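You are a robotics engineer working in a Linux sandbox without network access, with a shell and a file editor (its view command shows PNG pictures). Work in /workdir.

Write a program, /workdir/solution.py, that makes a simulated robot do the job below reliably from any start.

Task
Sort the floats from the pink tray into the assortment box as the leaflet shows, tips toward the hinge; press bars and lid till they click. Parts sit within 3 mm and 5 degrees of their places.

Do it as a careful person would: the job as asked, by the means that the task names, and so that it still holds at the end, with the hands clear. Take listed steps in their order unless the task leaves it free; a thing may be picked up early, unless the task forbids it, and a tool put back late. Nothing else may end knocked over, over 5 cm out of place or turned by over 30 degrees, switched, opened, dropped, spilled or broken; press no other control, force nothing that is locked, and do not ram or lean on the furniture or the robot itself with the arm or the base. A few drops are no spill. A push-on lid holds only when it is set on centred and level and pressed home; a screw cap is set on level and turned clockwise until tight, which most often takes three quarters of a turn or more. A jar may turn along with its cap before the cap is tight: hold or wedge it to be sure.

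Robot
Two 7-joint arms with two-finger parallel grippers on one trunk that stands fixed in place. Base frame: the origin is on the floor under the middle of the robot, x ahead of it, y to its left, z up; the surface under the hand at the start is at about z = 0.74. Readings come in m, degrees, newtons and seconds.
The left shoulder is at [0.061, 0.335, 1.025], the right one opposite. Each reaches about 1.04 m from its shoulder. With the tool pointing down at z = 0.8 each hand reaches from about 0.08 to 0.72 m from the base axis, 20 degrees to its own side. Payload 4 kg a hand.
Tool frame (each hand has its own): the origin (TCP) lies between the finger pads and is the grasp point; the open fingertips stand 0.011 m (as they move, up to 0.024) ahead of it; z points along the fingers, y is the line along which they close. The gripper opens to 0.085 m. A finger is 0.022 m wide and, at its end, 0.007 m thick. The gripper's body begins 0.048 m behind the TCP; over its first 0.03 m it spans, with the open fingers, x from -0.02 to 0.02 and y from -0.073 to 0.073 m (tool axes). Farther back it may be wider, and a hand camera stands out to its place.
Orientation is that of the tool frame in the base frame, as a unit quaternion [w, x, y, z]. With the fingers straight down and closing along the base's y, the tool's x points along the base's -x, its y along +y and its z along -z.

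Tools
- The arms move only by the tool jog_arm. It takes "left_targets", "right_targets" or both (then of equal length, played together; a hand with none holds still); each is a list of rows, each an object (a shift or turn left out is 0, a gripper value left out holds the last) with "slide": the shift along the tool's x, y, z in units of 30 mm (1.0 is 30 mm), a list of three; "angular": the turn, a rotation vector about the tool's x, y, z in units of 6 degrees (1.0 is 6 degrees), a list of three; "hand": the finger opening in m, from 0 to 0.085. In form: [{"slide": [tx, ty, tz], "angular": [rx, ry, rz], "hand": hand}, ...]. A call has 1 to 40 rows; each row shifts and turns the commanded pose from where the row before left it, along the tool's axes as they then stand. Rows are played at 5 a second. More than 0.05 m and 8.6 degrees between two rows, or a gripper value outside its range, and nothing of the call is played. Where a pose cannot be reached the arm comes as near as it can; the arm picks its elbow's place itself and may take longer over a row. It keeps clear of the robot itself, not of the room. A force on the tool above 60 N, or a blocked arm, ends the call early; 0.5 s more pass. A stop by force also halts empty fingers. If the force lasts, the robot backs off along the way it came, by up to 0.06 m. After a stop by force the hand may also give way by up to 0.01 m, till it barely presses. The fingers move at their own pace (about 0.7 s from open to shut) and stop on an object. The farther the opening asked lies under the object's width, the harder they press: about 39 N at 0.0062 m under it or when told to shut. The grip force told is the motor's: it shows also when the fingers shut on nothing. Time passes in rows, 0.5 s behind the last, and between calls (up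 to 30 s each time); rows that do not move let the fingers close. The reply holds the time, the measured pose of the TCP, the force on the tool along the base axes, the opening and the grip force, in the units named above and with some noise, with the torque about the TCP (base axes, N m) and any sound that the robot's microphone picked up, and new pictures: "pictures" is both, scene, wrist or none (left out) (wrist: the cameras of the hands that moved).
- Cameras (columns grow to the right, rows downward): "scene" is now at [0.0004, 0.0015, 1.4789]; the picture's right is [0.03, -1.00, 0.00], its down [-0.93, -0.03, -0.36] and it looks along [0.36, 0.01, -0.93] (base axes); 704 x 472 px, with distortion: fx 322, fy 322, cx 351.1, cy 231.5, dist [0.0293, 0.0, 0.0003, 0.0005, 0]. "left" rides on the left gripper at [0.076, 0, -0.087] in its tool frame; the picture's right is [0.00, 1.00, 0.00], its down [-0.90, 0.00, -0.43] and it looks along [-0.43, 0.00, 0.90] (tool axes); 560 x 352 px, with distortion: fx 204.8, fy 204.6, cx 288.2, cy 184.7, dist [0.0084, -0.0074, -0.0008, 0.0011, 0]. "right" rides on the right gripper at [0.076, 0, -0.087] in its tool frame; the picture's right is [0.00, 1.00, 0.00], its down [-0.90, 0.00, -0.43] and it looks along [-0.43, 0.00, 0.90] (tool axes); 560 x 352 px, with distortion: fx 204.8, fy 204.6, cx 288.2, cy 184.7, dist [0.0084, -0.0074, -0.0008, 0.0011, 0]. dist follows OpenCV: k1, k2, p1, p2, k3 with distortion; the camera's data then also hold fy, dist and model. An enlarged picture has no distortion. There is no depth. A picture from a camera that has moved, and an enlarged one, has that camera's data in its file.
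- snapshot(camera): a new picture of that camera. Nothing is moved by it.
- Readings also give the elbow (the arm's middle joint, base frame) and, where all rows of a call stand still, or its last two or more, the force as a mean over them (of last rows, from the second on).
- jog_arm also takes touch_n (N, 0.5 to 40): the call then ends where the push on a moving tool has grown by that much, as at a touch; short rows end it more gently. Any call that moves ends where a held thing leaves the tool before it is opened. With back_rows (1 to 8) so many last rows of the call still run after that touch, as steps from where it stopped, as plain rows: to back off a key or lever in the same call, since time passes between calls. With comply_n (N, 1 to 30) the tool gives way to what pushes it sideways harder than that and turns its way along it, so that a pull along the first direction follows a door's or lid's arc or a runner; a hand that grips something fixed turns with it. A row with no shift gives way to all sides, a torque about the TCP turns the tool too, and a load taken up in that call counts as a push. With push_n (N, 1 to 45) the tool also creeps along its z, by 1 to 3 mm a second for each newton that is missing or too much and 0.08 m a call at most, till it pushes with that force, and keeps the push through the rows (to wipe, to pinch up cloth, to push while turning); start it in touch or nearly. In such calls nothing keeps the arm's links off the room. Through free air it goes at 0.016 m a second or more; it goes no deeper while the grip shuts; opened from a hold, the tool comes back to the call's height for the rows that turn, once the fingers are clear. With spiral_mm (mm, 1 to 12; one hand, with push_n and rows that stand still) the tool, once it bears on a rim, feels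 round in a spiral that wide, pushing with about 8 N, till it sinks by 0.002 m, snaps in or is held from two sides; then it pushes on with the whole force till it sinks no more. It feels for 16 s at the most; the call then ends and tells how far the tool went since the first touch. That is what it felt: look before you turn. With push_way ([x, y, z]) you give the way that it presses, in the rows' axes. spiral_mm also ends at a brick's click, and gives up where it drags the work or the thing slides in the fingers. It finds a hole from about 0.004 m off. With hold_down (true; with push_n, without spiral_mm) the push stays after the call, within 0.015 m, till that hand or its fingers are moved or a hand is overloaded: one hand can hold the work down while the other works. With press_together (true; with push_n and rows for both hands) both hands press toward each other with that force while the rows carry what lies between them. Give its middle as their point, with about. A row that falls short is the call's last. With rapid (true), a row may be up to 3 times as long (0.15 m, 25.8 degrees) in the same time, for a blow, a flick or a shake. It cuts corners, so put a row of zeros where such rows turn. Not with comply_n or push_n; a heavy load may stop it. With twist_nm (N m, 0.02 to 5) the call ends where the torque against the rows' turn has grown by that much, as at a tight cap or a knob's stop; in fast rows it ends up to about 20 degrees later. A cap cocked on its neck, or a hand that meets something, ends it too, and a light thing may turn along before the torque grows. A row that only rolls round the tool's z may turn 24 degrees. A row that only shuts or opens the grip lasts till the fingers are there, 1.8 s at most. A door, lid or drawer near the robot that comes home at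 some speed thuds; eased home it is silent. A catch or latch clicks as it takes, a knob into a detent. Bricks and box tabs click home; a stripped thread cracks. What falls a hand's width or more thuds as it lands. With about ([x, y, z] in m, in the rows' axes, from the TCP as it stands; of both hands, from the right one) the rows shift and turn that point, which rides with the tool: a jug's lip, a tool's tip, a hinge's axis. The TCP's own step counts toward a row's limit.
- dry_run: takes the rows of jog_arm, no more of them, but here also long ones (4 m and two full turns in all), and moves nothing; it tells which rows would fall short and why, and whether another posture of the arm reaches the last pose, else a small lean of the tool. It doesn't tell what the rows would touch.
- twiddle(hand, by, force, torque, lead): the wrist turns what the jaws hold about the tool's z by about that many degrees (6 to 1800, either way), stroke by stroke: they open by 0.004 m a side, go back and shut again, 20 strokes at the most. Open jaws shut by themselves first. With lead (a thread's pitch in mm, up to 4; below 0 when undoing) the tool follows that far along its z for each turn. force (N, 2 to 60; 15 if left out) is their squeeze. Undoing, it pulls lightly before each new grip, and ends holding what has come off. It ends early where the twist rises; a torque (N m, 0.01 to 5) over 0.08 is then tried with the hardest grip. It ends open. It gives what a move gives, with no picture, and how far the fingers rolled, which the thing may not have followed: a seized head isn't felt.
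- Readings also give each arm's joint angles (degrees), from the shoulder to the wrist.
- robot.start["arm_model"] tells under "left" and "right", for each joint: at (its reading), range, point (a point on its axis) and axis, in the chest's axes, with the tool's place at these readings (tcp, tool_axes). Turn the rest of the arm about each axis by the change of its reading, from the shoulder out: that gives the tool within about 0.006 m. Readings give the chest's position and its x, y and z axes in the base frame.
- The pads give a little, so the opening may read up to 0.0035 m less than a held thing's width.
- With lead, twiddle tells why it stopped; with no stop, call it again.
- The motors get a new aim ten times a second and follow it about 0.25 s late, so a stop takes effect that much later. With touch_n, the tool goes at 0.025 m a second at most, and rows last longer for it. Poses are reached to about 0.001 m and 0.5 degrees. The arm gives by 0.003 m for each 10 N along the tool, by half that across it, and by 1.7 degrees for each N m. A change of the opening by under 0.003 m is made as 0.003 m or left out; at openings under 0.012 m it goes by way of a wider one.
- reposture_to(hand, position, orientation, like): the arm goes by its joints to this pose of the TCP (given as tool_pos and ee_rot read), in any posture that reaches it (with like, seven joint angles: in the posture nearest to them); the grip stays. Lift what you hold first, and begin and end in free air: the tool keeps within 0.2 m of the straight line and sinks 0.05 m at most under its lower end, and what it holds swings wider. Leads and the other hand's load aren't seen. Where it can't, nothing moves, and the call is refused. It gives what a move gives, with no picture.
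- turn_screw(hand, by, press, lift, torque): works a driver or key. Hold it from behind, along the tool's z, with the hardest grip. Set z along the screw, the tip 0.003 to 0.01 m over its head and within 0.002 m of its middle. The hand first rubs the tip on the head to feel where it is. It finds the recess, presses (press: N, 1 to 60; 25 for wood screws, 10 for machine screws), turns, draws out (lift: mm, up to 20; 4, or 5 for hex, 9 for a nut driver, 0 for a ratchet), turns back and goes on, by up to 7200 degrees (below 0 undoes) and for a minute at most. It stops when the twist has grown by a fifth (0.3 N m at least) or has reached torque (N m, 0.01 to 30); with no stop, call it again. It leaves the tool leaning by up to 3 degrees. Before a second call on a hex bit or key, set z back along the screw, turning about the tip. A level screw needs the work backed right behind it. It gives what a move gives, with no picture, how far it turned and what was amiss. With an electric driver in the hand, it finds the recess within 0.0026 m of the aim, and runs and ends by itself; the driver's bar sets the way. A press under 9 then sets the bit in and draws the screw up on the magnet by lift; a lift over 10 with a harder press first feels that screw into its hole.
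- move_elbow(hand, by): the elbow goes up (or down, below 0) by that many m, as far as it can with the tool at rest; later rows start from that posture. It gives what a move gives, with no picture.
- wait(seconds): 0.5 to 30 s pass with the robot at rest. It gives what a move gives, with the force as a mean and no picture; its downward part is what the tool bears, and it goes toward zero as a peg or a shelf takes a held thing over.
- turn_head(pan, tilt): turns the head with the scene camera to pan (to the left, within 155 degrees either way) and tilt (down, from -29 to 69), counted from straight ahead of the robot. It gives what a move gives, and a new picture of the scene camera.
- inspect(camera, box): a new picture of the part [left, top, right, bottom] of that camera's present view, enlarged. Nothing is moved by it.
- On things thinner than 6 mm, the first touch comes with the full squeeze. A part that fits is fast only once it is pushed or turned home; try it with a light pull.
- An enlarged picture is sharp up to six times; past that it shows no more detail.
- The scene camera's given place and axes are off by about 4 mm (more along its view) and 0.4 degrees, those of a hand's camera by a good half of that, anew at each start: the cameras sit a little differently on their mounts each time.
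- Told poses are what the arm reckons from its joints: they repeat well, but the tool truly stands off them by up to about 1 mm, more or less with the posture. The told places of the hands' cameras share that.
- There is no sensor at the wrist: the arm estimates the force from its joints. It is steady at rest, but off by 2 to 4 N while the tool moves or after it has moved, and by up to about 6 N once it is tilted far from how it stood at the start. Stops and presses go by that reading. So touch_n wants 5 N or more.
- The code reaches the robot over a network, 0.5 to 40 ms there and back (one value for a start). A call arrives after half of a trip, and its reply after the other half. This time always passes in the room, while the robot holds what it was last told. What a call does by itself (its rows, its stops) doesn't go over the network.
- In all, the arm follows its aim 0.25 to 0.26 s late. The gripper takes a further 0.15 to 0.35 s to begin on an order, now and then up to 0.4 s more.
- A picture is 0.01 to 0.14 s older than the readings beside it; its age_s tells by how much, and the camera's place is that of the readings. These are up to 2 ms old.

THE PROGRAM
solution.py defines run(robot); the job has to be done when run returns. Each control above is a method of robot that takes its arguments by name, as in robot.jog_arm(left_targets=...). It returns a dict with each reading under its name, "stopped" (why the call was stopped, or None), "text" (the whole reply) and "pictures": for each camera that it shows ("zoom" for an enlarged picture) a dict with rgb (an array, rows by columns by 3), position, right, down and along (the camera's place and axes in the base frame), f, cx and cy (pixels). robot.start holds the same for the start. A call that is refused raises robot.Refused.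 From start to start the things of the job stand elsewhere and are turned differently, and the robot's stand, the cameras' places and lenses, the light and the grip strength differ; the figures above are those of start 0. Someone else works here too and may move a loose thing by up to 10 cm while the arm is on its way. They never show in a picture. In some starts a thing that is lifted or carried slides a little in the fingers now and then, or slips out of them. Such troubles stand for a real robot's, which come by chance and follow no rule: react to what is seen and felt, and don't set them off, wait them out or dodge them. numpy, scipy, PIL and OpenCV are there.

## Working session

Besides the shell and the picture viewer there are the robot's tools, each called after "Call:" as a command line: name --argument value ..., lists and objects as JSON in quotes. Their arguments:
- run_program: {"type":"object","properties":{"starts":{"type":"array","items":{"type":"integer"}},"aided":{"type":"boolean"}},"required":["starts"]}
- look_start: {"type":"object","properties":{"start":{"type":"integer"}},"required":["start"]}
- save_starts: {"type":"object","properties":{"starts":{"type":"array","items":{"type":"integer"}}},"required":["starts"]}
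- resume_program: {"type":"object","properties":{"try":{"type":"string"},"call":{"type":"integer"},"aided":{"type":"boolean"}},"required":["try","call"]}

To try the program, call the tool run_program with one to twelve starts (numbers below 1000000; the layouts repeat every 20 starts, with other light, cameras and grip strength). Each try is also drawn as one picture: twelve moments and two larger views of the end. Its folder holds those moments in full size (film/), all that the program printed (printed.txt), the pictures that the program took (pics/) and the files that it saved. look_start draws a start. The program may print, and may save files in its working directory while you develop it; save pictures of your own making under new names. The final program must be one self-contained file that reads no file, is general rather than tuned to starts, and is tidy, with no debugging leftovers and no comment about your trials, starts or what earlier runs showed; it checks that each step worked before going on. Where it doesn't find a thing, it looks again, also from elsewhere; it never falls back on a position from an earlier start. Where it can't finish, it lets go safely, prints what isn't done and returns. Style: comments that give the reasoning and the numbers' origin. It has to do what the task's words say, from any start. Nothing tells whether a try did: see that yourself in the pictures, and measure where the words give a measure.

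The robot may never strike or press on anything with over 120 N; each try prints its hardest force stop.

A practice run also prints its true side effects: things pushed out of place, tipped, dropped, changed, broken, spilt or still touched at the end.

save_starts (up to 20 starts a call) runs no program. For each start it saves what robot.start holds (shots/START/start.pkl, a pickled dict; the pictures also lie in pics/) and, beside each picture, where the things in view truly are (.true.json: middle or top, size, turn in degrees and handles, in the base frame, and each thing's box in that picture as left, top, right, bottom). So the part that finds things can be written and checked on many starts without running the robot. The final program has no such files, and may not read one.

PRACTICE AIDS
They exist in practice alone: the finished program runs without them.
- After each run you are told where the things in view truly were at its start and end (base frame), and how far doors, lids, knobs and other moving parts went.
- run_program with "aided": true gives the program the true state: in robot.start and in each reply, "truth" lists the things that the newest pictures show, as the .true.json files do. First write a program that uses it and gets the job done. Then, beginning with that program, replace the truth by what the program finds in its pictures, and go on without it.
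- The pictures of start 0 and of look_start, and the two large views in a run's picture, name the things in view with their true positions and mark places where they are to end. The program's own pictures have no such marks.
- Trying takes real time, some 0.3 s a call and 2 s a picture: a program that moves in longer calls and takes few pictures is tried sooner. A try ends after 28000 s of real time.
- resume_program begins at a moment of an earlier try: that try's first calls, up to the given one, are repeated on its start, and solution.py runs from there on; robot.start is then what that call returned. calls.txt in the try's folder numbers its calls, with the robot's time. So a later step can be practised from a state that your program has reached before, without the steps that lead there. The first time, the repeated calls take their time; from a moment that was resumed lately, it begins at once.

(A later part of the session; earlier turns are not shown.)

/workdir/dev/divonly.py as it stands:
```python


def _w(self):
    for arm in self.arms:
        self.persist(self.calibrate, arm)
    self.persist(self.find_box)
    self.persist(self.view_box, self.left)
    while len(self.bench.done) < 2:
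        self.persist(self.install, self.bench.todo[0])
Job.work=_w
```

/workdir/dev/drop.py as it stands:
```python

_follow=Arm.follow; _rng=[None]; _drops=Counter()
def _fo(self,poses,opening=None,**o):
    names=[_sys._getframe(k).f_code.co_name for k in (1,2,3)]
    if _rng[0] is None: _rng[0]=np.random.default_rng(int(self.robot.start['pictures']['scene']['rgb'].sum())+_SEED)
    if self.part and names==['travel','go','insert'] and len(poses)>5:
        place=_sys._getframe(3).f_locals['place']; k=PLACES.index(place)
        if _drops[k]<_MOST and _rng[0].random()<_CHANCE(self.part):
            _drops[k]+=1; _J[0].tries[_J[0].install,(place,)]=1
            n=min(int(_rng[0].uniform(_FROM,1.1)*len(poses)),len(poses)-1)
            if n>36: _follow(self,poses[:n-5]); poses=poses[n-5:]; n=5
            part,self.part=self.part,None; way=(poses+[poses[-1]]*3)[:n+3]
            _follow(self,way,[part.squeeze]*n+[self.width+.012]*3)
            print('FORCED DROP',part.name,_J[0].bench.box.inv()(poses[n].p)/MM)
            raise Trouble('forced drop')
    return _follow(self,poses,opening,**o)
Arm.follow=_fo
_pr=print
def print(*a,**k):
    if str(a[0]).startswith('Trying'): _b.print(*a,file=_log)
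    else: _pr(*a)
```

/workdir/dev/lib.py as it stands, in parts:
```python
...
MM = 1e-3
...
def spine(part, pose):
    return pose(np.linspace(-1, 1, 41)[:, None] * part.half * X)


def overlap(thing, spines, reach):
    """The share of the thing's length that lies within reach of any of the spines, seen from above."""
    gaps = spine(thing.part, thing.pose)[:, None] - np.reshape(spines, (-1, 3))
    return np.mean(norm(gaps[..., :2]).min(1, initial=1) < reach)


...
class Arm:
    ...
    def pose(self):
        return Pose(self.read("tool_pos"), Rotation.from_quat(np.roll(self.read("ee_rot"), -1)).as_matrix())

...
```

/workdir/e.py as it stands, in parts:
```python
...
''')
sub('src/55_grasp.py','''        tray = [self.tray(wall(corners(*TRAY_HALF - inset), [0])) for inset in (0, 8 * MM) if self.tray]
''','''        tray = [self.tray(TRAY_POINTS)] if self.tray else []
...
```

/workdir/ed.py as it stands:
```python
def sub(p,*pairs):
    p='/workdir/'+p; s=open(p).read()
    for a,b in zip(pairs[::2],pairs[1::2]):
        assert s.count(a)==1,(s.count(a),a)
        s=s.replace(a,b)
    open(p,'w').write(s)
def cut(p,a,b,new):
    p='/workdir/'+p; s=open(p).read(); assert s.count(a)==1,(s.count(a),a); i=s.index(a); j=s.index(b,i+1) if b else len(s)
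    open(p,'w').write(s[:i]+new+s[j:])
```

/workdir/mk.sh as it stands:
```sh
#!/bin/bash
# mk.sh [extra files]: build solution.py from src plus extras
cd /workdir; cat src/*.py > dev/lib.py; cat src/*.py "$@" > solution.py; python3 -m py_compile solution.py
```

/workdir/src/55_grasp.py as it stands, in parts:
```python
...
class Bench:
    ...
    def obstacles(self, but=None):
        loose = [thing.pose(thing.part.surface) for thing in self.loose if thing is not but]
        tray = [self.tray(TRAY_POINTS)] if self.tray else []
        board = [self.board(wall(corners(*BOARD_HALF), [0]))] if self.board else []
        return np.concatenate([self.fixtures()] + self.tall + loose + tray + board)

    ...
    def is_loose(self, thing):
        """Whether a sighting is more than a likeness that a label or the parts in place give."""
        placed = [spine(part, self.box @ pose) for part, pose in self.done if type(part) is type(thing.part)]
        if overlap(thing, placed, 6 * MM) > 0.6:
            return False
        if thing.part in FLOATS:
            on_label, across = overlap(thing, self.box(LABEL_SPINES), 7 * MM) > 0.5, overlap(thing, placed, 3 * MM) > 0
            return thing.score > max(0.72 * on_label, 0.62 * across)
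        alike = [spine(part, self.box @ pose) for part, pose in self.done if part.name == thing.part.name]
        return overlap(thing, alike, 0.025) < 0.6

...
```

View /workdir/runs/038_start210/film.png

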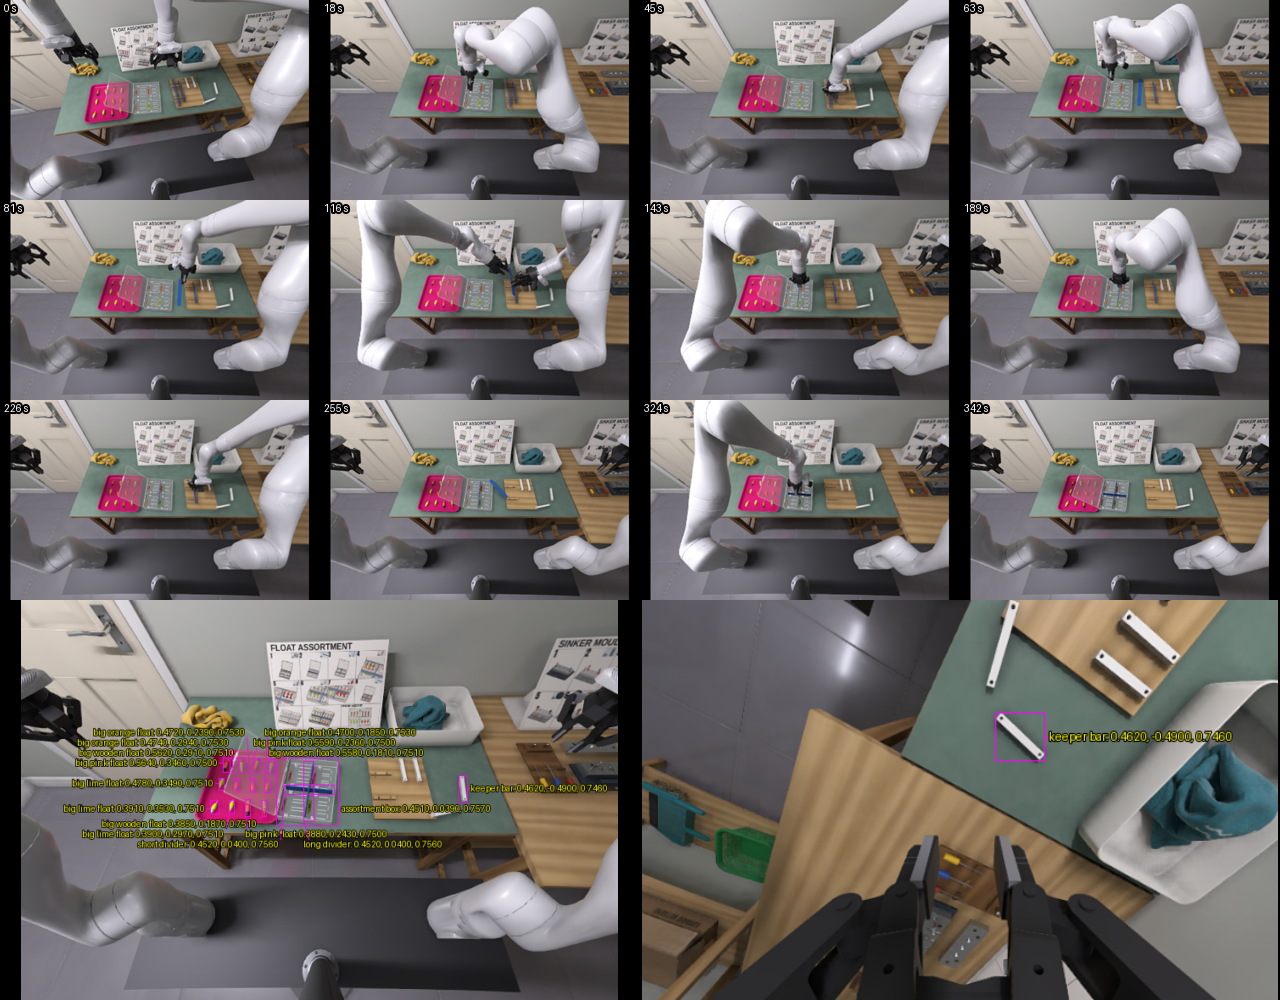

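```bash
cd /workdir; python3 - <<'EOF'
from ed import *
sub('src/55_grasp.py','''        loose = [thing.pose(thing.part.surface) for thing in self.loose if thing is not but]
''','''        """Points of all that is known, but for a part that is to be taken and whatever else it was mistaken for."""
        own = spine(but.part, but.pose) if but else []
        loose = [thing.pose(thing.part.surface) for thing in self.loose if overlap(thing, own, 8 * MM) < 0.5]
''',
'''        if overlap(thing, placed, 6 * MM) > 0.6:
''','''        if overlap(thing, placed, 6 * MM) > 0.6 or all(part.name != thing.part.name for part, _ in self.todo):
''')
EOF
cat > dev/dropdiv.py <<'EOF'
_SEED,_MOST,_FROM=2,1,0.0; _CHANCE=lambda part:1
EOF
cat dev/divonly.py >> dev/dropdiv.py; echo 'PLACES[:]=PLACES[:2]+KEEPERS[:1]' >> dev/dropdiv.py; ./mk.sh dev/hook.py dev/drop.py dev/dropdiv.py; awk 'length>120' src/*.py; cat dev/dropfull.py
```

```text
_SEED,_MOST,_FROM=0,1,0.2; _CHANCE=lambda part:0.75 if part is BAR else 0.25 if part in FLOATS else 0
```

Call:
run_program --starts '[203,200,201,202,204,206,209,211,213,218]' --aided true

```text
start 203: the program ran to its end; ended at 873 s after 462 calls; force stops 0; side effects: none; picture: runs/039_start203/film.png
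truly, at the start (base frame, m): assortment box middle [0.392, 0.093, 0.757], turned -86.0 degrees; big wooden float middle [0.523, 0.282, 0.751], turned -7.0 degrees; big wooden float middle [0.523, 0.393, 0.751], turned 13.0 degrees; big wooden float middle [0.351, 0.282, 0.751], turned -169.0 degrees; big pink float middle [0.523, 0.338, 0.75], turned 170.0 degrees; big pink float middle [0.523, 0.447, 0.75], turned -7.0 degrees; big pink float middle [0.351, 0.338, 0.75], turned 7.0 degrees; big lime float middle [0.438, 0.447, 0.751], turned 177.0 degrees; big lime float middle [0.352, 0.392, 0.751], turned 178.0 degrees; big lime float middle [0.35, 0.448, 0.751], turned -16.0 degrees; big orange float middle [0.435, 0.393, 0.753], turned -3.0 degrees; big orange float middle [0.435, 0.283, 0.753], turned -13.0 degrees; big orange float middle [0.435, 0.337, 0.753], turned 14.0 degrees; long divider middle [0.422, -0.095, 0.761], turned 0.0 degrees; short divider middle [0.422, -0.135, 0.761], turned 0.0 degrees; keeper bar middle [0.357, -0.195, 0.754], turned 0.0 degrees
truly, at the end (base frame, m): assortment box middle [0.391, 0.087, 0.757], turned -86.0 degrees; big wooden float middle [0.523, 0.282, 0.751], turned -7.0 degrees; big wooden float middle [0.523, 0.393, 0.751], turned 13.0 degrees; big wooden float middle [0.351, 0.282, 0.751], turned -169.0 degrees; big pink float middle [0.523, 0.338, 0.75], turned 170.0 degrees; big pink float middle [0.523, 0.447, 0.75], turned -7.0 degrees; big pink float middle [0.351, 0.338, 0.75], turned 7.0 degrees; big lime float middle [0.438, 0.447, 0.751], turned 177.0 degrees; big lime float middle [0.352, 0.392, 0.751], turned 178.0 degrees; big lime float middle [0.35, 0.448, 0.751], turned -16.0 degrees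; big orange float middle [0.435, 0.393, 0.753], turned -3.0 degrees; big orange float middle [0.435, 0.283, 0.753], turned -13.0 degrees; big orange float middle [0.435, 0.337, 0.753], turned 14.0 degrees; long divider middle [0.392, 0.087, 0.757], turned 94.0 degrees; short divider middle [0.392, 0.087, 0.756], turned 4.0 degrees; keeper bar middle [0.357, -0.195, 0.754], turned 0.0 degrees
Not done: keeper bar, lid

start 200: the program ran to its end; ended at 605 s after 387 calls; force stops 0; side effects: none; picture: runs/039_start200/film.png
truly, at the start (base frame, m): assortment box middle [0.377, 0.094, 0.757], turned -88.0 degrees; big wooden float middle [0.523, 0.283, 0.751], turned -7.0 degrees; big wooden float middle [0.523, 0.393, 0.751], turned 13.0 degrees; big wooden float middle [0.35, 0.283, 0.751], turned -169.0 degrees; big pink float middle [0.523, 0.338, 0.75], turned 170.0 degrees; big pink float middle [0.523, 0.448, 0.75], turned -7.0 degrees; big pink float middle [0.351, 0.338, 0.75], turned 7.0 degrees; big lime float middle [0.437, 0.448, 0.751], turned 177.0 degrees; big lime float middle [0.352, 0.393, 0.751], turned 178.0 degrees; big lime float middle [0.35, 0.448, 0.751], turned -16.0 degrees; big orange float middle [0.435, 0.393, 0.753], turned -3.0 degrees; big orange float middle [0.435, 0.283, 0.753], turned -13.0 degrees; big orange float middle [0.435, 0.337, 0.753], turned 14.0 degrees; long divider middle [0.422, -0.095, 0.761], turned 0.0 degrees; short divider middle [0.422, -0.135, 0.761], turned 0.0 degrees; keeper bar middle [0.4, -0.334, 0.746], turned -176.0 degrees
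truly, at the end (base frame, m): assortment box middle [0.377, 0.094, 0.757], turned -88.0 degrees; big wooden float middle [0.523, 0.283, 0.751], turned -7.0 degrees; big wooden float middle [0.523, 0.393, 0.751], turned 13.0 degrees; big wooden float middle [0.35, 0.283, 0.751], turned -169.0 degrees; big pink float middle [0.523, 0.338, 0.75], turned 170.0 degrees; big pink float middle [0.523, 0.448, 0.75], turned -7.0 degrees; big pink float middle [0.351, 0.338, 0.75], turned 7.0 degrees; big lime float middle [0.437, 0.448, 0.751], turned 177.0 degrees; big lime float middle [0.352, 0.393, 0.751], turned 178.0 degrees; big lime float middle [0.35, 0.448, 0.751], turned -16.0 degrees; big orange float middle [0.435, 0.393, 0.753], turned -3.0 degrees; big orange float middle [0.435, 0.283, 0.753], turned -13.0 degrees; big orange float middle [0.435, 0.337, 0.753], turned 14.0 degrees; long divider middle [0.415, -0.054, 0.741], turned 1.0 degrees; short divider middle [0.422, -0.137, 0.761], turned 0.0 degrees; keeper bar middle [0.4, -0.334, 0.746], turned -176.0 degrees
Giving up: a step keeps failing.
Not done: long divider, short divider, keeper bar, lid

start 201: the program ran to its end; ended at 457 s after 254 calls; force stops 0; side effects: none; picture: runs/039_start201/film.png
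truly, at the start (base frame, m): assortment box middle [0.488, 0.04, 0.757], turned -82.0 degrees; big wooden float middle [0.623, 0.232, 0.751], turned -7.0 degrees; big wooden float middle [0.623, 0.343, 0.751], turned 13.0 degrees; big wooden float middle [0.451, 0.232, 0.751], turned -169.0 degrees; big pink float middle [0.623, 0.288, 0.75], turned 170.0 degrees; big pink float middle [0.623, 0.397, 0.75], turned -7.0 degrees; big pink float middle [0.451, 0.288, 0.75], turned 7.0 degrees; big lime float middle [0.538, 0.397, 0.751], turned 177.0 degrees; big lime float middle [0.452, 0.342, 0.751], turned 178.0 degrees; big lime float middle [0.45, 0.398, 0.751], turned -16.0 degrees; big orange float middle [0.535, 0.343, 0.753], turned -3.0 degrees; big orange float middle [0.535, 0.233, 0.753], turned -13.0 degrees; big orange float middle [0.535, 0.287, 0.753], turned 14.0 degrees; long divider middle [0.518, -0.147, 0.761], turned 1.0 degrees; short divider middle [0.519, -0.187, 0.761], turned 1.0 degrees; keeper bar middle [0.454, -0.248, 0.754], turned 1.0 degrees
truly, at the end (base frame, m): assortment box middle [0.487, 0.04, 0.757], turned -82.0 degrees; big wooden float middle [0.623, 0.232, 0.751], turned -7.0 degrees; big wooden float middle [0.623, 0.343, 0.751], turned 13.0 degrees; big wooden float middle [0.451, 0.232, 0.751], turned -169.0 degrees; big pink float middle [0.623, 0.288, 0.75], turned 170.0 degrees; big pink float middle [0.623, 0.397, 0.75], turned -7.0 degrees; big pink float middle [0.451, 0.288, 0.75], turned 7.0 degrees; big lime float middle [0.538, 0.397, 0.751], turned 177.0 degrees; big lime float middle [0.452, 0.342, 0.751], turned 178.0 degrees; big lime float middle [0.45, 0.398, 0.751], turned -16.0 degrees;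 big orange float middle [0.535, 0.343, 0.753], turned -3.0 degrees; big orange float middle [0.535, 0.233, 0.753], turned -13.0 degrees; big orange float middle [0.535, 0.287, 0.753], turned 14.0 degrees; long divider middle [0.487, 0.04, 0.756], turned -82.0 degrees; short divider middle [0.507, -0.084, 0.753], turned 8.0 degrees; keeper bar middle [0.454, -0.248, 0.754], turned 1.0 degrees
Giving up: a step keeps failing.
Not done: short divider, keeper bar, lid

start 202: the program ran to its end; ended at 542 s after 288 calls; force stops 0; side effects: none; picture: runs/039_start202/film.png
truly, at the start (base frame, m): assortment box middle [0.472, 0.11, 0.757], turned 9.0 degrees; big wooden float middle [0.573, 0.283, 0.751], turned -7.0 degrees; big wooden float middle [0.573, 0.393, 0.751], turned 13.0 degrees; big wooden float middle [0.4, 0.283, 0.751], turned -169.0 degrees; big pink float middle [0.573, 0.338, 0.75], turned 170.0 degrees; big pink float middle [0.573, 0.448, 0.75], turned -7.0 degrees; big pink float middle [0.401, 0.338, 0.75], turned 7.0 degrees; big lime float middle [0.487, 0.448, 0.751], turned 177.0 degrees; big lime float middle [0.402, 0.393, 0.751], turned 178.0 degrees; big lime float middle [0.4, 0.448, 0.751], turned -16.0 degrees; big orange float middle [0.485, 0.393, 0.753], turned -3.0 degrees; big orange float middle [0.485, 0.283, 0.753], turned -13.0 degrees; big orange float middle [0.485, 0.337, 0.753], turned 14.0 degrees; long divider middle [0.472, -0.095, 0.761], turned 0.0 degrees; short divider middle [0.472, -0.135, 0.761], turned 0.0 degrees; keeper bar middle [0.418, -0.394, 0.746], turned 83.0 degrees
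truly, at the end (base frame, m): assortment box middle [0.472, 0.113, 0.757], turned 8.0 degrees; big wooden float middle [0.573, 0.283, 0.751], turned -7.0 degrees; big wooden float middle [0.573, 0.393, 0.751], turned 13.0 degrees; big wooden float middle [0.4, 0.283, 0.751], turned -169.0 degrees; big pink float middle [0.573, 0.338, 0.75], turned 170.0 degrees; big pink float middle [0.573, 0.448, 0.75], turned -7.0 degrees; big pink float middle [0.401, 0.338, 0.75], turned 7.0 degrees; big lime float middle [0.487, 0.448, 0.751], turned 177.0 degrees; big lime float middle [0.402, 0.393, 0.751], turned 178.0 degrees; big lime float middle [0.4, 0.448, 0.751], turned -16.0 degrees; big orange float middle [0.485, 0.393, 0.753], turned -3.0 degrees; big orange float middle [0.485, 0.283, 0.753], turned -13.0 degrees; big orange float middle [0.485, 0.337, 0.753], turned 14.0 degrees; long divider middle [0.472, 0.113, 0.756], turned -172.0 degrees; short divider middle [0.472, 0.113, 0.756], turned -82.0 degrees; keeper bar middle [0.418, -0.394, 0.746], turned 83.0 degrees
Not done: keeper bar, lid

start 204: the program ran to its end; ended at 298 s after 146 calls; force stops 0; side effects: none; picture: runs/039_start204/film.png
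truly, at the start (base frame, m): assortment box middle [0.483, 0.02, 0.757], turned -94.0 degrees; big wooden float middle [0.623, 0.233, 0.751], turned -7.0 degrees; big wooden float middle [0.623, 0.343, 0.751], turned 13.0 degrees; big wooden float middle [0.45, 0.233, 0.751], turned -169.0 degrees; big pink float middle [0.623, 0.288, 0.75], turned 170.0 degrees; big pink float middle [0.623, 0.398, 0.75], turned -7.0 degrees; big pink float middle [0.451, 0.288, 0.75], turned 7.0 degrees; big lime float middle [0.538, 0.398, 0.751], turned 177.0 degrees; big lime float middle [0.452, 0.343, 0.751], turned 178.0 degrees; big lime float middle [0.45, 0.398, 0.751], turned -16.0 degrees; big orange float middle [0.545, 0.341, 0.753], turned -26.0 degrees; big orange float middle [0.535, 0.233, 0.753], turned -13.0 degrees; big orange float middle [0.535, 0.287, 0.753], turned 14.0 degrees; long divider middle [0.522, -0.145, 0.761], turned 0.0 degrees; short divider middle [0.522, -0.185, 0.761], turned 0.0 degrees; keeper bar middle [0.424, -0.3, 0.754], turned -94.0 degrees
truly, at the end (base frame, m): assortment box middle [0.483, 0.019, 0.757], turned -94.0 degrees; big wooden float middle [0.623, 0.233, 0.751], turned -7.0 degrees; big wooden float middle [0.623, 0.343, 0.751], turned 13.0 degrees; big wooden float middle [0.45, 0.233, 0.751], turned -169.0 degrees; big pink float middle [0.623, 0.288, 0.75], turned 170.0 degrees; big pink float middle [0.623, 0.398, 0.75], turned -7.0 degrees; big pink float middle [0.451, 0.288, 0.75], turned 7.0 degrees; big lime float middle [0.538, 0.398, 0.751], turned 177.0 degrees; big lime float middle [0.452, 0.343, 0.751], turned 178.0 degrees; big lime float middle [0.45, 0.398, 0.751], turned -16.0 degrees;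 big orange float middle [0.545, 0.341, 0.753], turned -26.0 degrees; big orange float middle [0.535, 0.233, 0.753], turned -13.0 degrees; big orange float middle [0.535, 0.287, 0.753], turned 14.0 degrees; long divider middle [0.463, 0.005, 0.766], turned 120.0 degrees; short divider middle [0.522, -0.185, 0.761], turned 0.0 degrees; keeper bar middle [0.424, -0.3, 0.754], turned -94.0 degrees
Giving up: a step keeps failing.
Not done: long divider, short divider, keeper bar, lid

start 206: the program ran to its end; ended at 327 s after 173 calls; force stops 0; side effects: none; picture: runs/039_start206/film.png
truly, at the start (base frame, m): assortment box middle [0.439, 0.011, 0.757], turned -7.0 degrees; big wooden float middle [0.517, 0.226, 0.751], turned -12.0 degrees; big wooden float middle [0.527, 0.336, 0.751], turned 7.0 degrees; big wooden float middle [0.344, 0.243, 0.751], turned -175.0 degrees; big pink float middle [0.521, 0.281, 0.75], turned 165.0 degrees; big pink float middle [0.532, 0.39, 0.75], turned -12.0 degrees; big pink float middle [0.351, 0.298, 0.75], turned 1.0 degrees; big lime float middle [0.447, 0.399, 0.751], turned 172.0 degrees; big lime float middle [0.356, 0.352, 0.751], turned 172.0 degrees; big lime float middle [0.36, 0.407, 0.751], turned -21.0 degrees; big orange float middle [0.439, 0.344, 0.753], turned -9.0 degrees; big orange float middle [0.429, 0.235, 0.753], turned -19.0 degrees; big orange float middle [0.452, 0.282, 0.753], turned -48.0 degrees; long divider middle [0.422, -0.145, 0.761], turned 0.0 degrees; short divider middle [0.422, -0.185, 0.761], turned 0.0 degrees; keeper bar middle [0.519, -0.433, 0.746], turned -32.0 degrees
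truly, at the end (base frame, m): assortment box middle [0.438, 0.01, 0.757], turned -7.0 degrees; big wooden float middle [0.517, 0.226, 0.751], turned -12.0 degrees; big wooden float middle [0.527, 0.336, 0.751], turned 7.0 degrees; big wooden float middle [0.344, 0.243, 0.751], turned -175.0 degrees; big pink float middle [0.521, 0.281, 0.75], turned 165.0 degrees; big pink float middle [0.532, 0.39, 0.75], turned -12.0 degrees; big pink float middle [0.351, 0.298, 0.75], turned 1.0 degrees; big lime float middle [0.447, 0.399, 0.751], turned 172.0 degrees; big lime float middle [0.356, 0.352, 0.751], turned 172.0 degrees; big lime float middle [0.36, 0.407, 0.751], turned -21.0 degrees; big orange float middle [0.439, 0.344, 0.753], turned -9.0 degrees; big orange float middle [0.429, 0.235, 0.753], turned -19.0 degrees; big orange float middle [0.452, 0.282, 0.753], turned -48.0 degrees; long divider middle [0.438, 0.011, 0.756], turned 173.0 degrees; short divider middle [0.438, 0.011, 0.756], turned -97.0 degrees; keeper bar middle [0.519, -0.433, 0.746], turned -32.0 degrees
Not done: keeper bar, lid

start 209: the program ran to its end; ended at 324 s after 172 calls; force stops 0; side effects: none; picture: runs/039_start209/film.png
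truly, at the start (base frame, m): assortment box middle [0.477, 0.037, 0.757], turned -87.0 degrees; big wooden float middle [0.614, 0.231, 0.751], turned -8.0 degrees; big wooden float middle [0.616, 0.341, 0.751], turned 12.0 degrees; big wooden float middle [0.441, 0.234, 0.751], turned -170.0 degrees; big pink float middle [0.614, 0.286, 0.75], turned 169.0 degrees; big pink float middle [0.617, 0.396, 0.75], turned -8.0 degrees; big pink float middle [0.443, 0.289, 0.75], turned 6.0 degrees; big lime float middle [0.531, 0.398, 0.751], turned 176.0 degrees; big lime float middle [0.444, 0.344, 0.751], turned 177.0 degrees; big lime float middle [0.444, 0.399, 0.751], turned -17.0 degrees; big orange float middle [0.528, 0.343, 0.753], turned -4.0 degrees; big orange float middle [0.526, 0.233, 0.753], turned -14.0 degrees; big orange float middle [0.527, 0.287, 0.753], turned 13.0 degrees; long divider middle [0.521, -0.14, 0.761], turned 0.0 degrees; short divider middle [0.521, -0.18, 0.761], turned 0.0 degrees; keeper bar middle [0.493, -0.371, 0.746], turned 108.0 degrees
truly, at the end (base frame, m): assortment box middle [0.478, 0.035, 0.757], turned -87.0 degrees; big wooden float middle [0.614, 0.231, 0.751], turned -8.0 degrees; big wooden float middle [0.616, 0.341, 0.751], turned 12.0 degrees; big wooden float middle [0.441, 0.234, 0.751], turned -170.0 degrees; big pink float middle [0.614, 0.286, 0.75], turned 169.0 degrees; big pink float middle [0.617, 0.396, 0.75], turned -8.0 degrees; big pink float middle [0.443, 0.289, 0.75], turned 6.0 degrees; big lime float middle [0.531, 0.398, 0.751], turned 176.0 degrees; big lime float middle [0.444, 0.344, 0.751], turned 177.0 degrees; big lime float middle [0.444, 0.399, 0.751], turned -17.0 degrees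; big orange float middle [0.528, 0.343, 0.753], turned -4.0 degrees; big orange float middle [0.526, 0.233, 0.753], turned -14.0 degrees; big orange float middle [0.527, 0.287, 0.753], turned 13.0 degrees; long divider middle [0.479, 0.035, 0.756], turned 93.0 degrees; short divider middle [0.479, 0.035, 0.756], turned 3.0 degrees; keeper bar middle [0.493, -0.371, 0.746], turned 108.0 degrees
Not done: keeper bar, lid

start 211: the program ran to its end; ended at 439 s after 215 calls; force stops 0; side effects: set bar on the floor; picture: runs/039_start211/film.png
truly, at the start (base frame, m): assortment box middle [0.326, 0.073, 0.757], turned -84.0 degrees; big wooden float middle [0.475, 0.281, 0.751], turned -8.0 degrees; big wooden float middle [0.477, 0.391, 0.751], turned 12.0 degrees; big wooden float middle [0.302, 0.284, 0.751], turned -170.0 degrees; big pink float middle [0.475, 0.336, 0.75], turned 169.0 degrees; big pink float middle [0.478, 0.446, 0.75], turned -8.0 degrees; big pink float middle [0.304, 0.339, 0.75], turned 6.0 degrees; big lime float middle [0.392, 0.447, 0.751], turned 176.0 degrees; big lime float middle [0.305, 0.394, 0.751], turned 177.0 degrees; big lime float middle [0.305, 0.449, 0.751], turned -17.0 degrees; big orange float middle [0.389, 0.392, 0.753], turned -4.0 degrees; big orange float middle [0.387, 0.283, 0.753], turned -14.0 degrees; big orange float middle [0.404, 0.336, 0.753], turned 40.0 degrees; long divider middle [0.372, -0.095, 0.761], turned 0.0 degrees; short divider middle [0.372, -0.135, 0.761], turned 0.0 degrees; keeper bar middle [0.309, -0.323, 0.746], turned 158.0 degrees
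truly, at the end (base frame, m): assortment box middle [0.326, 0.074, 0.757], turned -84.0 degrees; big wooden float middle [0.475, 0.281, 0.751], turned -8.0 degrees; big wooden float middle [0.477, 0.391, 0.751], turned 12.0 degrees; big wooden float middle [0.302, 0.284, 0.751], turned -170.0 degrees; big pink float middle [0.475, 0.336, 0.75], turned 169.0 degrees; big pink float middle [0.478, 0.446, 0.75], turned -8.0 degrees; big pink float middle [0.304, 0.339, 0.75], turned 6.0 degrees; big lime float middle [0.392, 0.447, 0.751], turned 176.0 degrees; big lime float middle [0.305, 0.394, 0.751], turned 177.0 degrees; big lime float middle [0.305, 0.449, 0.751], turned -17.0 degrees; big orange float middle [0.389, 0.392, 0.753], turned -4.0 degrees; big orange float middle [0.387, 0.283, 0.753], turned -14.0 degrees; big orange float middle [0.404, 0.336, 0.753], turned 40.0 degrees; long divider middle [0.293, -0.067, 0.741], turned 3.0 degrees; short divider middle [0.305, -0.14, 0.761], turned 3.0 degrees; keeper bar middle [0.309, -0.323, 0.746], turned 158.0 degrees
Giving up: a step keeps failing.
Not done: long divider, short divider, keeper bar, lid

start 213: the program ran to its end; ended at 782 s after 430 calls; force stops 0; side effects: none; picture: runs/039_start213/film.png
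truly, at the start (base frame, m): assortment box middle [0.485, 0.049, 0.757], turned -2.0 degrees; big wooden float middle [0.623, 0.233, 0.751], turned -7.0 degrees; big wooden float middle [0.623, 0.343, 0.751], turned 13.0 degrees; big wooden float middle [0.45, 0.233, 0.751], turned -169.0 degrees; big pink float middle [0.623, 0.288, 0.75], turned 170.0 degrees; big pink float middle [0.623, 0.398, 0.75], turned -7.0 degrees; big pink float middle [0.451, 0.288, 0.75], turned 7.0 degrees; big lime float middle [0.538, 0.398, 0.751], turned 177.0 degrees; big lime float middle [0.452, 0.343, 0.751], turned 178.0 degrees; big lime float middle [0.45, 0.398, 0.751], turned -16.0 degrees; big orange float middle [0.535, 0.343, 0.753], turned -3.0 degrees; big orange float middle [0.535, 0.233, 0.753], turned -13.0 degrees; big orange float middle [0.507, 0.297, 0.753], turned -82.0 degrees; long divider middle [0.522, -0.145, 0.761], turned 0.0 degrees; short divider middle [0.522, -0.185, 0.761], turned 0.0 degrees; keeper bar middle [0.4, -0.322, 0.754], turned 87.0 degrees
truly, at the end (base frame, m): assortment box middle [0.484, 0.042, 0.757], turned -2.0 degrees; big wooden float middle [0.623, 0.233, 0.751], turned -7.0 degrees; big wooden float middle [0.623, 0.343, 0.751], turned 13.0 degrees; big wooden float middle [0.45, 0.233, 0.751], turned -169.0 degrees; big pink float middle [0.623, 0.288, 0.75], turned 170.0 degrees; big pink float middle [0.623, 0.398, 0.75], turned -7.0 degrees; big pink float middle [0.451, 0.288, 0.75], turned 7.0 degrees; big lime float middle [0.538, 0.398, 0.751], turned 177.0 degrees; big lime float middle [0.452, 0.343, 0.751], turned 178.0 degrees; big lime float middle [0.45, 0.398, 0.751], turned -16.0 degrees; big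 orange float middle [0.535, 0.343, 0.753], turned -3.0 degrees; big orange float middle [0.535, 0.233, 0.753], turned -13.0 degrees; big orange float middle [0.507, 0.297, 0.753], turned -82.0 degrees; long divider middle [0.483, 0.042, 0.756], turned -2.0 degrees; short divider middle [0.49, -0.011, 0.751], turned 179.0 degrees; keeper bar middle [0.4, -0.322, 0.754], turned 87.0 degrees
Giving up: a step keeps failing.
Not done: short divider, keeper bar, lid

start 218: the program ran to its end; ended at 234 s after 121 calls; force stops 0; side effects: none; picture: runs/039_start218/film.png
truly, at the start (base frame, m): assortment box middle [0.361, -0.006, 0.757], turned -89.0 degrees; big wooden float middle [0.523, 0.183, 0.751], turned -7.0 degrees; big wooden float middle [0.523, 0.293, 0.751], turned 13.0 degrees; big wooden float middle [0.35, 0.183, 0.751], turned -169.0 degrees; big pink float middle [0.523, 0.238, 0.75], turned 170.0 degrees; big pink float middle [0.523, 0.348, 0.75], turned -7.0 degrees; big pink float middle [0.351, 0.238, 0.75], turned 7.0 degrees; big lime float middle [0.438, 0.348, 0.751], turned 177.0 degrees; big lime float middle [0.352, 0.293, 0.751], turned 178.0 degrees; big lime float middle [0.35, 0.348, 0.751], turned -16.0 degrees; big orange float middle [0.435, 0.293, 0.753], turned -3.0 degrees; big orange float middle [0.435, 0.183, 0.753], turned -13.0 degrees; big orange float middle [0.453, 0.238, 0.753], turned 108.0 degrees; long divider middle [0.42, -0.191, 0.761], turned 1.0 degrees; short divider middle [0.42, -0.231, 0.761], turned 1.0 degrees; keeper bar middle [0.524, -0.431, 0.746], turned -154.0 degrees
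truly, at the end (base frame, m): assortment box middle [0.361, -0.007, 0.757], turned -89.0 degrees; big wooden float middle [0.523, 0.183, 0.751], turned -7.0 degrees; big wooden float middle [0.523, 0.293, 0.751], turned 13.0 degrees; big wooden float middle [0.35, 0.183, 0.751], turned -169.0 degrees; big pink float middle [0.523, 0.238, 0.75], turned 170.0 degrees; big pink float middle [0.523, 0.348, 0.75], turned -7.0 degrees; big pink float middle [0.351, 0.238, 0.75], turned 7.0 degrees; big lime float middle [0.438, 0.348, 0.751], turned 177.0 degrees; big lime float middle [0.352, 0.293, 0.751], turned 178.0 degrees; big lime float middle [0.35, 0.348, 0.751], turned -16.0 degrees; big orange float middle [0.435, 0.293, 0.753], turned -3.0 degrees; big orange float middle [0.435, 0.183, 0.753], turned -13.0 degrees; big orange float middle [0.453, 0.238, 0.753], turned 108.0 degrees; long divider middle [0.361, -0.007, 0.756], turned 91.0 degrees; short divider middle [0.362, -0.006, 0.756], turned 1.0 degrees; keeper bar middle [0.524, -0.431, 0.746], turned -154.0 degrees
Not done: keeper bar, lid
```

```bash
cd /workdir; ./mk.sh; cat > tr.sh <<'EOF'
for r in runs/$1*; do echo -n "${r#runs/}: "; grep -E "^(Trying|Giving|FORCED)| - (hand_over|drag|put_back)" $r/log.txt | grep -v "forced drop" | sed 's/Trying again: the/!/; s/#.*//; s/FORCED //; s/\[.*//; s/ divider//; s/ from the fingers//; s/ into its place//' | tr -s ' ' | tr '\n' ';'; echo; done
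EOF
bash tr.sh 039
```

```text
039_start200: DROP long ;! fingers have not caught the long.;! fingers have not caught the long.;! fingers have not caught the long.;! fingers have not caught the long.;! fingers have not caught the long.;! fingers have not caught the long.;! fingers have not caught the long.; - drag ;!re was no room to take the long.;! fingers have not caught the long.;Giving up: a step keeps failing.;
039_start201: DROP long ;DROP short ;Trying again: no loose short is to be seen.; - drag ;!re was no room to take the short.; - drag ;!re was no room to take the short.; - drag ;!re was no room to take the short.; - drag ;!re was no room to take the short.; - drag ;!re was no room to take the short.; - drag ;!re was no room to take the short.; - drag ;!re was no room to take the short.; - drag ;!re was no room to take the short.;Giving up: a step keeps failing.;
039_start202: ! long has slipped.;DROP long ;! fingers have not caught the long.; - drag ;!re was no room to take the long.; - hand_over ;DROP short ; - hand_over ;
039_start203: DROP long ;Trying again: no loose long is to be seen.;Trying again: no loose long is to be seen.;Trying again: no loose long is to be seen.;Trying again: no loose long is to be seen.;Trying again: no loose long is to be seen.;Trying again: no loose long is to be seen.;DROP short ; - hand_over ;
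039_start204: DROP long ;! long is no longer where it was.;! long is no longer where it was.;! fingers have not caught the long.;! long is no longer where it was.;! long is no longer where it was.;! long is no longer where it was.;! long is no longer where it was.;! long is no longer where it was.;! long is no longer where it was.;Giving up: a step keeps failing.;
039_start206: DROP long ; - hand_over ;DROP short ; - hand_over ;
039_start209: DROP long ; - hand_over ;DROP short ; - hand_over ;
039_start211: DROP long ; - drag ;!re was no room to take the long.; - drag ;!re was no room to take the long.; - drag ;!re was no room to take the long.; - drag ;!re was no room to take the long.; - drag ;!re was no room to take the long.; - drag ;!re was no room to take the long.;! fingers have not caught the long.;! fingers have not caught the long.;! fingers have not caught the long.;Giving up: a step keeps failing.;
039_start213: DROP long ; - hand_over ;DROP short ;! fingers have not caught the short.;! fingers have not caught the short.;! fingers have not caught the short.;! fingers have not caught the short.;! fingers have not caught the short.;! fingers have not caught the short.;! fingers have not caught the short.;! fingers have not caught the short.;! fingers have not caught the short.;Giving up: a step keeps failing.;
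039_start218: DROP long ; - hand_over ;DROP short ;
```

```bash
cd /workdir && ls && cat mk.sh && wc -l src/*.py && cat tr.sh && cat dev/dropdiv.py dev/drop.py dev/hook.py
```

```text
__pycache__
at.sh
br.sh
dev
dm.py
e.py
ed.py
lg.sh
lgn.sh
mk.sh
mont.py
oc.sh
oc2.sh
old
om.py
pics
runs
shots
sm.py
solution.py
src
start0
tr.sh
val
#!/bin/bash
# mk.sh [extra files]: build solution.py from src plus extras
cd /workdir; cat src/*.py > dev/lib.py; cat src/*.py "$@" > solution.py; python3 -m py_compile solution.py
   97 src/10_geometry.py
   62 src/20_view.py
  135 src/30_fit.py
   85 src/35_colour.py
  248 src/40_parts.py
   94 src/45_box.py
  235 src/50_arm.py
  210 src/55_grasp.py
  621 src/60_job.py
 1787 total
for r in runs/$1*; do echo -n "${r#runs/}: "; grep -E "^(Trying|Giving|FORCED)| - (hand_over|drag|put_back)" $r/log.txt | grep -v "forced drop" | sed 's/Trying again: the/!/; s/#.*//; s/FORCED //; s/\[.*//; s/ divider//; s/ from the fingers//; s/ into its place//' | tr -s ' ' | tr '\n' ';'; echo; done
_SEED,_MOST,_FROM=2,1,0.0; _CHANCE=lambda part:1


def _w(self):
    for arm in self.arms:
        self.persist(self.calibrate, arm)
    self.persist(self.find_box)
    self.persist(self.view_box, self.left)
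    while len(self.bench.done) < 2:
        self.persist(self.install, self.bench.todo[0])
Job.work=_w
PLACES[:]=PLACES[:2]+KEEPERS[:1]

_follow=Arm.follow; _rng=[None]; _drops=Counter()
def _fo(self,poses,opening=None,**o):
    names=[_sys._getframe(k).f_code.co_name for k in (1,2,3)]
    if _rng[0] is None: _rng[0]=np.random.default_rng(int(self.robot.start['pictures']['scene']['rgb'].sum())+_SEED)
    if self.part and names==['travel','go','insert'] and len(poses)>5:
        place=_sys._getframe(3).f_locals['place']; k=PLACES.index(place)
        if _drops[k]<_MOST and _rng[0].random()<_CHANCE(self.part):
            _drops[k]+=1; _J[0].tries[_J[0].install,(place,)]=1
            n=min(int(_rng[0].uniform(_FROM,1.1)*len(poses)),len(poses)-1)
            if n>36: _follow(self,poses[:n-5]); poses=poses[n-5:]; n=5
            part,self.part=self.part,None; way=(poses+[poses[-1]]*3)[:n+3]
            _follow(self,way,[part.squeeze]*n+[self.width+.012]*3)
            print('FORCED DROP',part.name,_J[0].bench.box.inv()(poses[n].p)/MM)
            raise Trouble('forced drop')
    return _follow(self,poses,opening,**o)
Arm.follow=_fo
_pr=print
def print(*a,**k):
    if str(a[0]).startswith('Trying'): _b.print(*a,file=_log)
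    else: _pr(*a)


import pickle as _pk, sys as _sys, time as _time, builtins as _b
_n=[0]; _truth=[None]; _J=[None]; _log=open('log.txt','w',buffering=1); _t0=_time.time()
def print(*a,**k):
    _b.print(*a,file=_log)
    if str(a[0]).startswith(('Trying','Giving','Not done','The ')): _b.print(*a)
np.set_printoptions(suppress=True,precision=1,linewidth=170)
def P(p): return '(%s|%s)'%(' '.join('%.1f'%v for v in p.p/MM),' '.join('%.1f'%v for v in rotvec(p.R)))
def T(t): return '%s%s %s %.2f'%(t.part.name if t.part else 'box','' if getattr(t.part,'fallen',1) else '*',P(t.pose),t.score)
def dump(name,view,**kw):
    _n[0]+=1; name='v%03d_%s'%(_n[0],name); view.name=name
    d=dict(png=cv2.imencode('.png',view.rgb.clip(0,255).astype(np.uint8))[1],told=(view.pose.p,view.pose.R),pose=(view.pose.p,view.pose.R),focal=view.focal,centre=view.centre,truth=_truth[0])
    if hasattr(view,'tool'): kw['tool']=view.tool
    if _J[0].bench.box: kw['box']=_J[0].bench.box
    for k,v in kw.items(): d[k]=('P',v.p,v.R) if isinstance(v,Pose) else v
    _pk.dump(d,open(name+'.pkl','wb')); print('  view',name)
_calls=[0]
class _R:
    def __init__(s,r): s.r=r; s.start=r.start; s.Refused=r.Refused
    def __getattr__(s,k):
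        def f(**a):
            _calls[0]+=1; r=getattr(s.r,k)(**a)
            if r.get('truth') and r.get('pictures'): _truth[0]=r['truth']
            if k=='inspect' and a['camera']=='scene': dump('scene',View(r['pictures']['zoom']))
            if k=='move_elbow': print('   elbow',r[a['hand']+'_joint angles'],r[a['hand']+'_tool_pos'],r['t'])
            return r
        return f
_jog=Arm.jog
def _j(self,rows,**o):
    try: return _jog(self,rows,**o)
    finally:
        r=self.reply
        print('   jog#%d'%_calls[0],self.side[0],len(rows),o or '','t%.0f'%r['t'],self.pose.p/MM,'y%.0f'%self.pose.yaw,'w%.1f'%(self.width/MM),'g%.0f'%self.read('finger_force'),'F',self.read('contact_force'),'j',self.joints[[0,1,2,6]].astype(int),(r.get('stopped') or '').replace('the force on the tool changed by as much as was asked; the commanded pose now lies on the row\'s line, as far along as the tool got','touch'),r.get('heard') or '')
Arm.jog=_j
_look=Arm.look
def _l(self,pts):
    v=_look(self,pts); dump(_sys._getframe(1).f_code.co_name,v,held=self.held if self.part else None,part=self.part and self.part.name,width=self.width); return v
Arm.look=_l
def _wrap(owner,name,after,before=None):
    f=owner[name] if isinstance(owner,dict) else getattr(owner,name)
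    def g(*a,**k):
        s=before(*a) if before else None
        r=f(*a,**k)
        if after: after(r,s,*a)
        return r
    if isinstance(owner,dict): owner[name]=g
    else: setattr(owner,name,g)
def _true(t):
    c=[q for q in _truth[0] or [] if (t.part.name if t.part else 'box') in q['name']]
    if not c: return ''
    q=min(c,key=lambda q:norm(np.array(q['centre'])-t.pose.p)); return 'err %s %.0f'%((t.pose.p-q['centre'])/MM,wrap(t.pose.yaw-q['yaw'],180))
def _fit(r,s,*a):
    c=_sys._getframe(2).f_code.co_name
    if c in('pick','measure_load'): print('  fit',c,T(r),'d',P(a[2].inv()@r.pose),_true(r))
    if c=='check_side':
        e=a[2].inv()@r.pose; x=''
        if _truth[0] and any(r.part.name in q['name'] for q in _truth[0]) and any('box' in q['name'] for q in _truth[0]):
            b=[q for q in _truth[0] if 'box' in q['name']][0]; q=min([q for q in _truth[0] if r.part.name in q['name']],key=lambda q:norm(np.array(q['centre'])-r.pose.p))
            x='true '+P((level((*b['centre'][:2],FLOOR),_J[0].bench.box.yaw)@_J[0].bench.box.inv()@a[2]).inv()@level(q['centre'],q['yaw']))
        print('   chk',r.part.name,P(e),'%.2f'%r.score,x)
_wrap(Float,'fit',_fit); _wrap(Block,'fit',_fit)
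_wrap(globals(),'fit_box',lambda r,s,*a:print('  fit_box',T(r),_true(r)))
_wrap(globals(),'find_tray',lambda r,s,*a:print('  tray',r and P(r)))
_wrap(Arm,'calibrate',lambda r,s,a:print('  calib',a.side,'%.2f'%r[0],P(MOUNT.inv()@r[1])))
_wrap(Bench,'note',lambda r,s,b,things,*a:[print('   seen','+' if any(t is q for q in r) else '-',T(t),_true(t)) for t in things if t.score>.42])
_wrap(Bench,'plan_grasp',lambda r,s,b,a,t,*x:_sys._getframe(2).f_code.co_name=='pick' and print('  grasp',r and (P(r.tool),round(r.opening/MM),r.firm,round(r.cost,1))))
_wrap(Bench,'plan_drag',lambda r,s,*a:print('  dragplan',r and (P(r[0]),r[1]/MM)))
_wrap(Job,'press',lambda r,s,*a:print('  press',r[0],'%.1f'%(r[1]/MM)))
_wrap(Job,'measure_load',lambda r,s,j,a:print('  load',P(a.held),'change',P(s.inv()@a.held)),lambda j,a:a.held)
for _k in ('install','close_lid','return_tray','draw_tray','clear_tray','hand_over','put_back','find_box','insert','check_box','drag'):
    _wrap(Job,_k,None,lambda j,*a,_k=_k:print('==' if _k in('install','close_lid','return_tray') else ' -',_k,*[('%d %s'%(PLACES.index(x),x.part.name) if isinstance(x,Place) else x/MM if isinstance(x,np.ndarray) else '') for x in a],'#%d real %.0f'%(_calls[0],_time.time()-_t0)))
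_init=Job.__init__
def _i(self,robot): _J[0]=self; _init(self,_R(robot))
Job.__init__=_i
_finish=Job.finish
def _f(self):
    _finish(self)
    r=self.robot.snapshot(camera='scene')
    if r.get('truth'): _pk.dump(r['truth'],open('end.pkl','wb'))
Job.finish=_f
```

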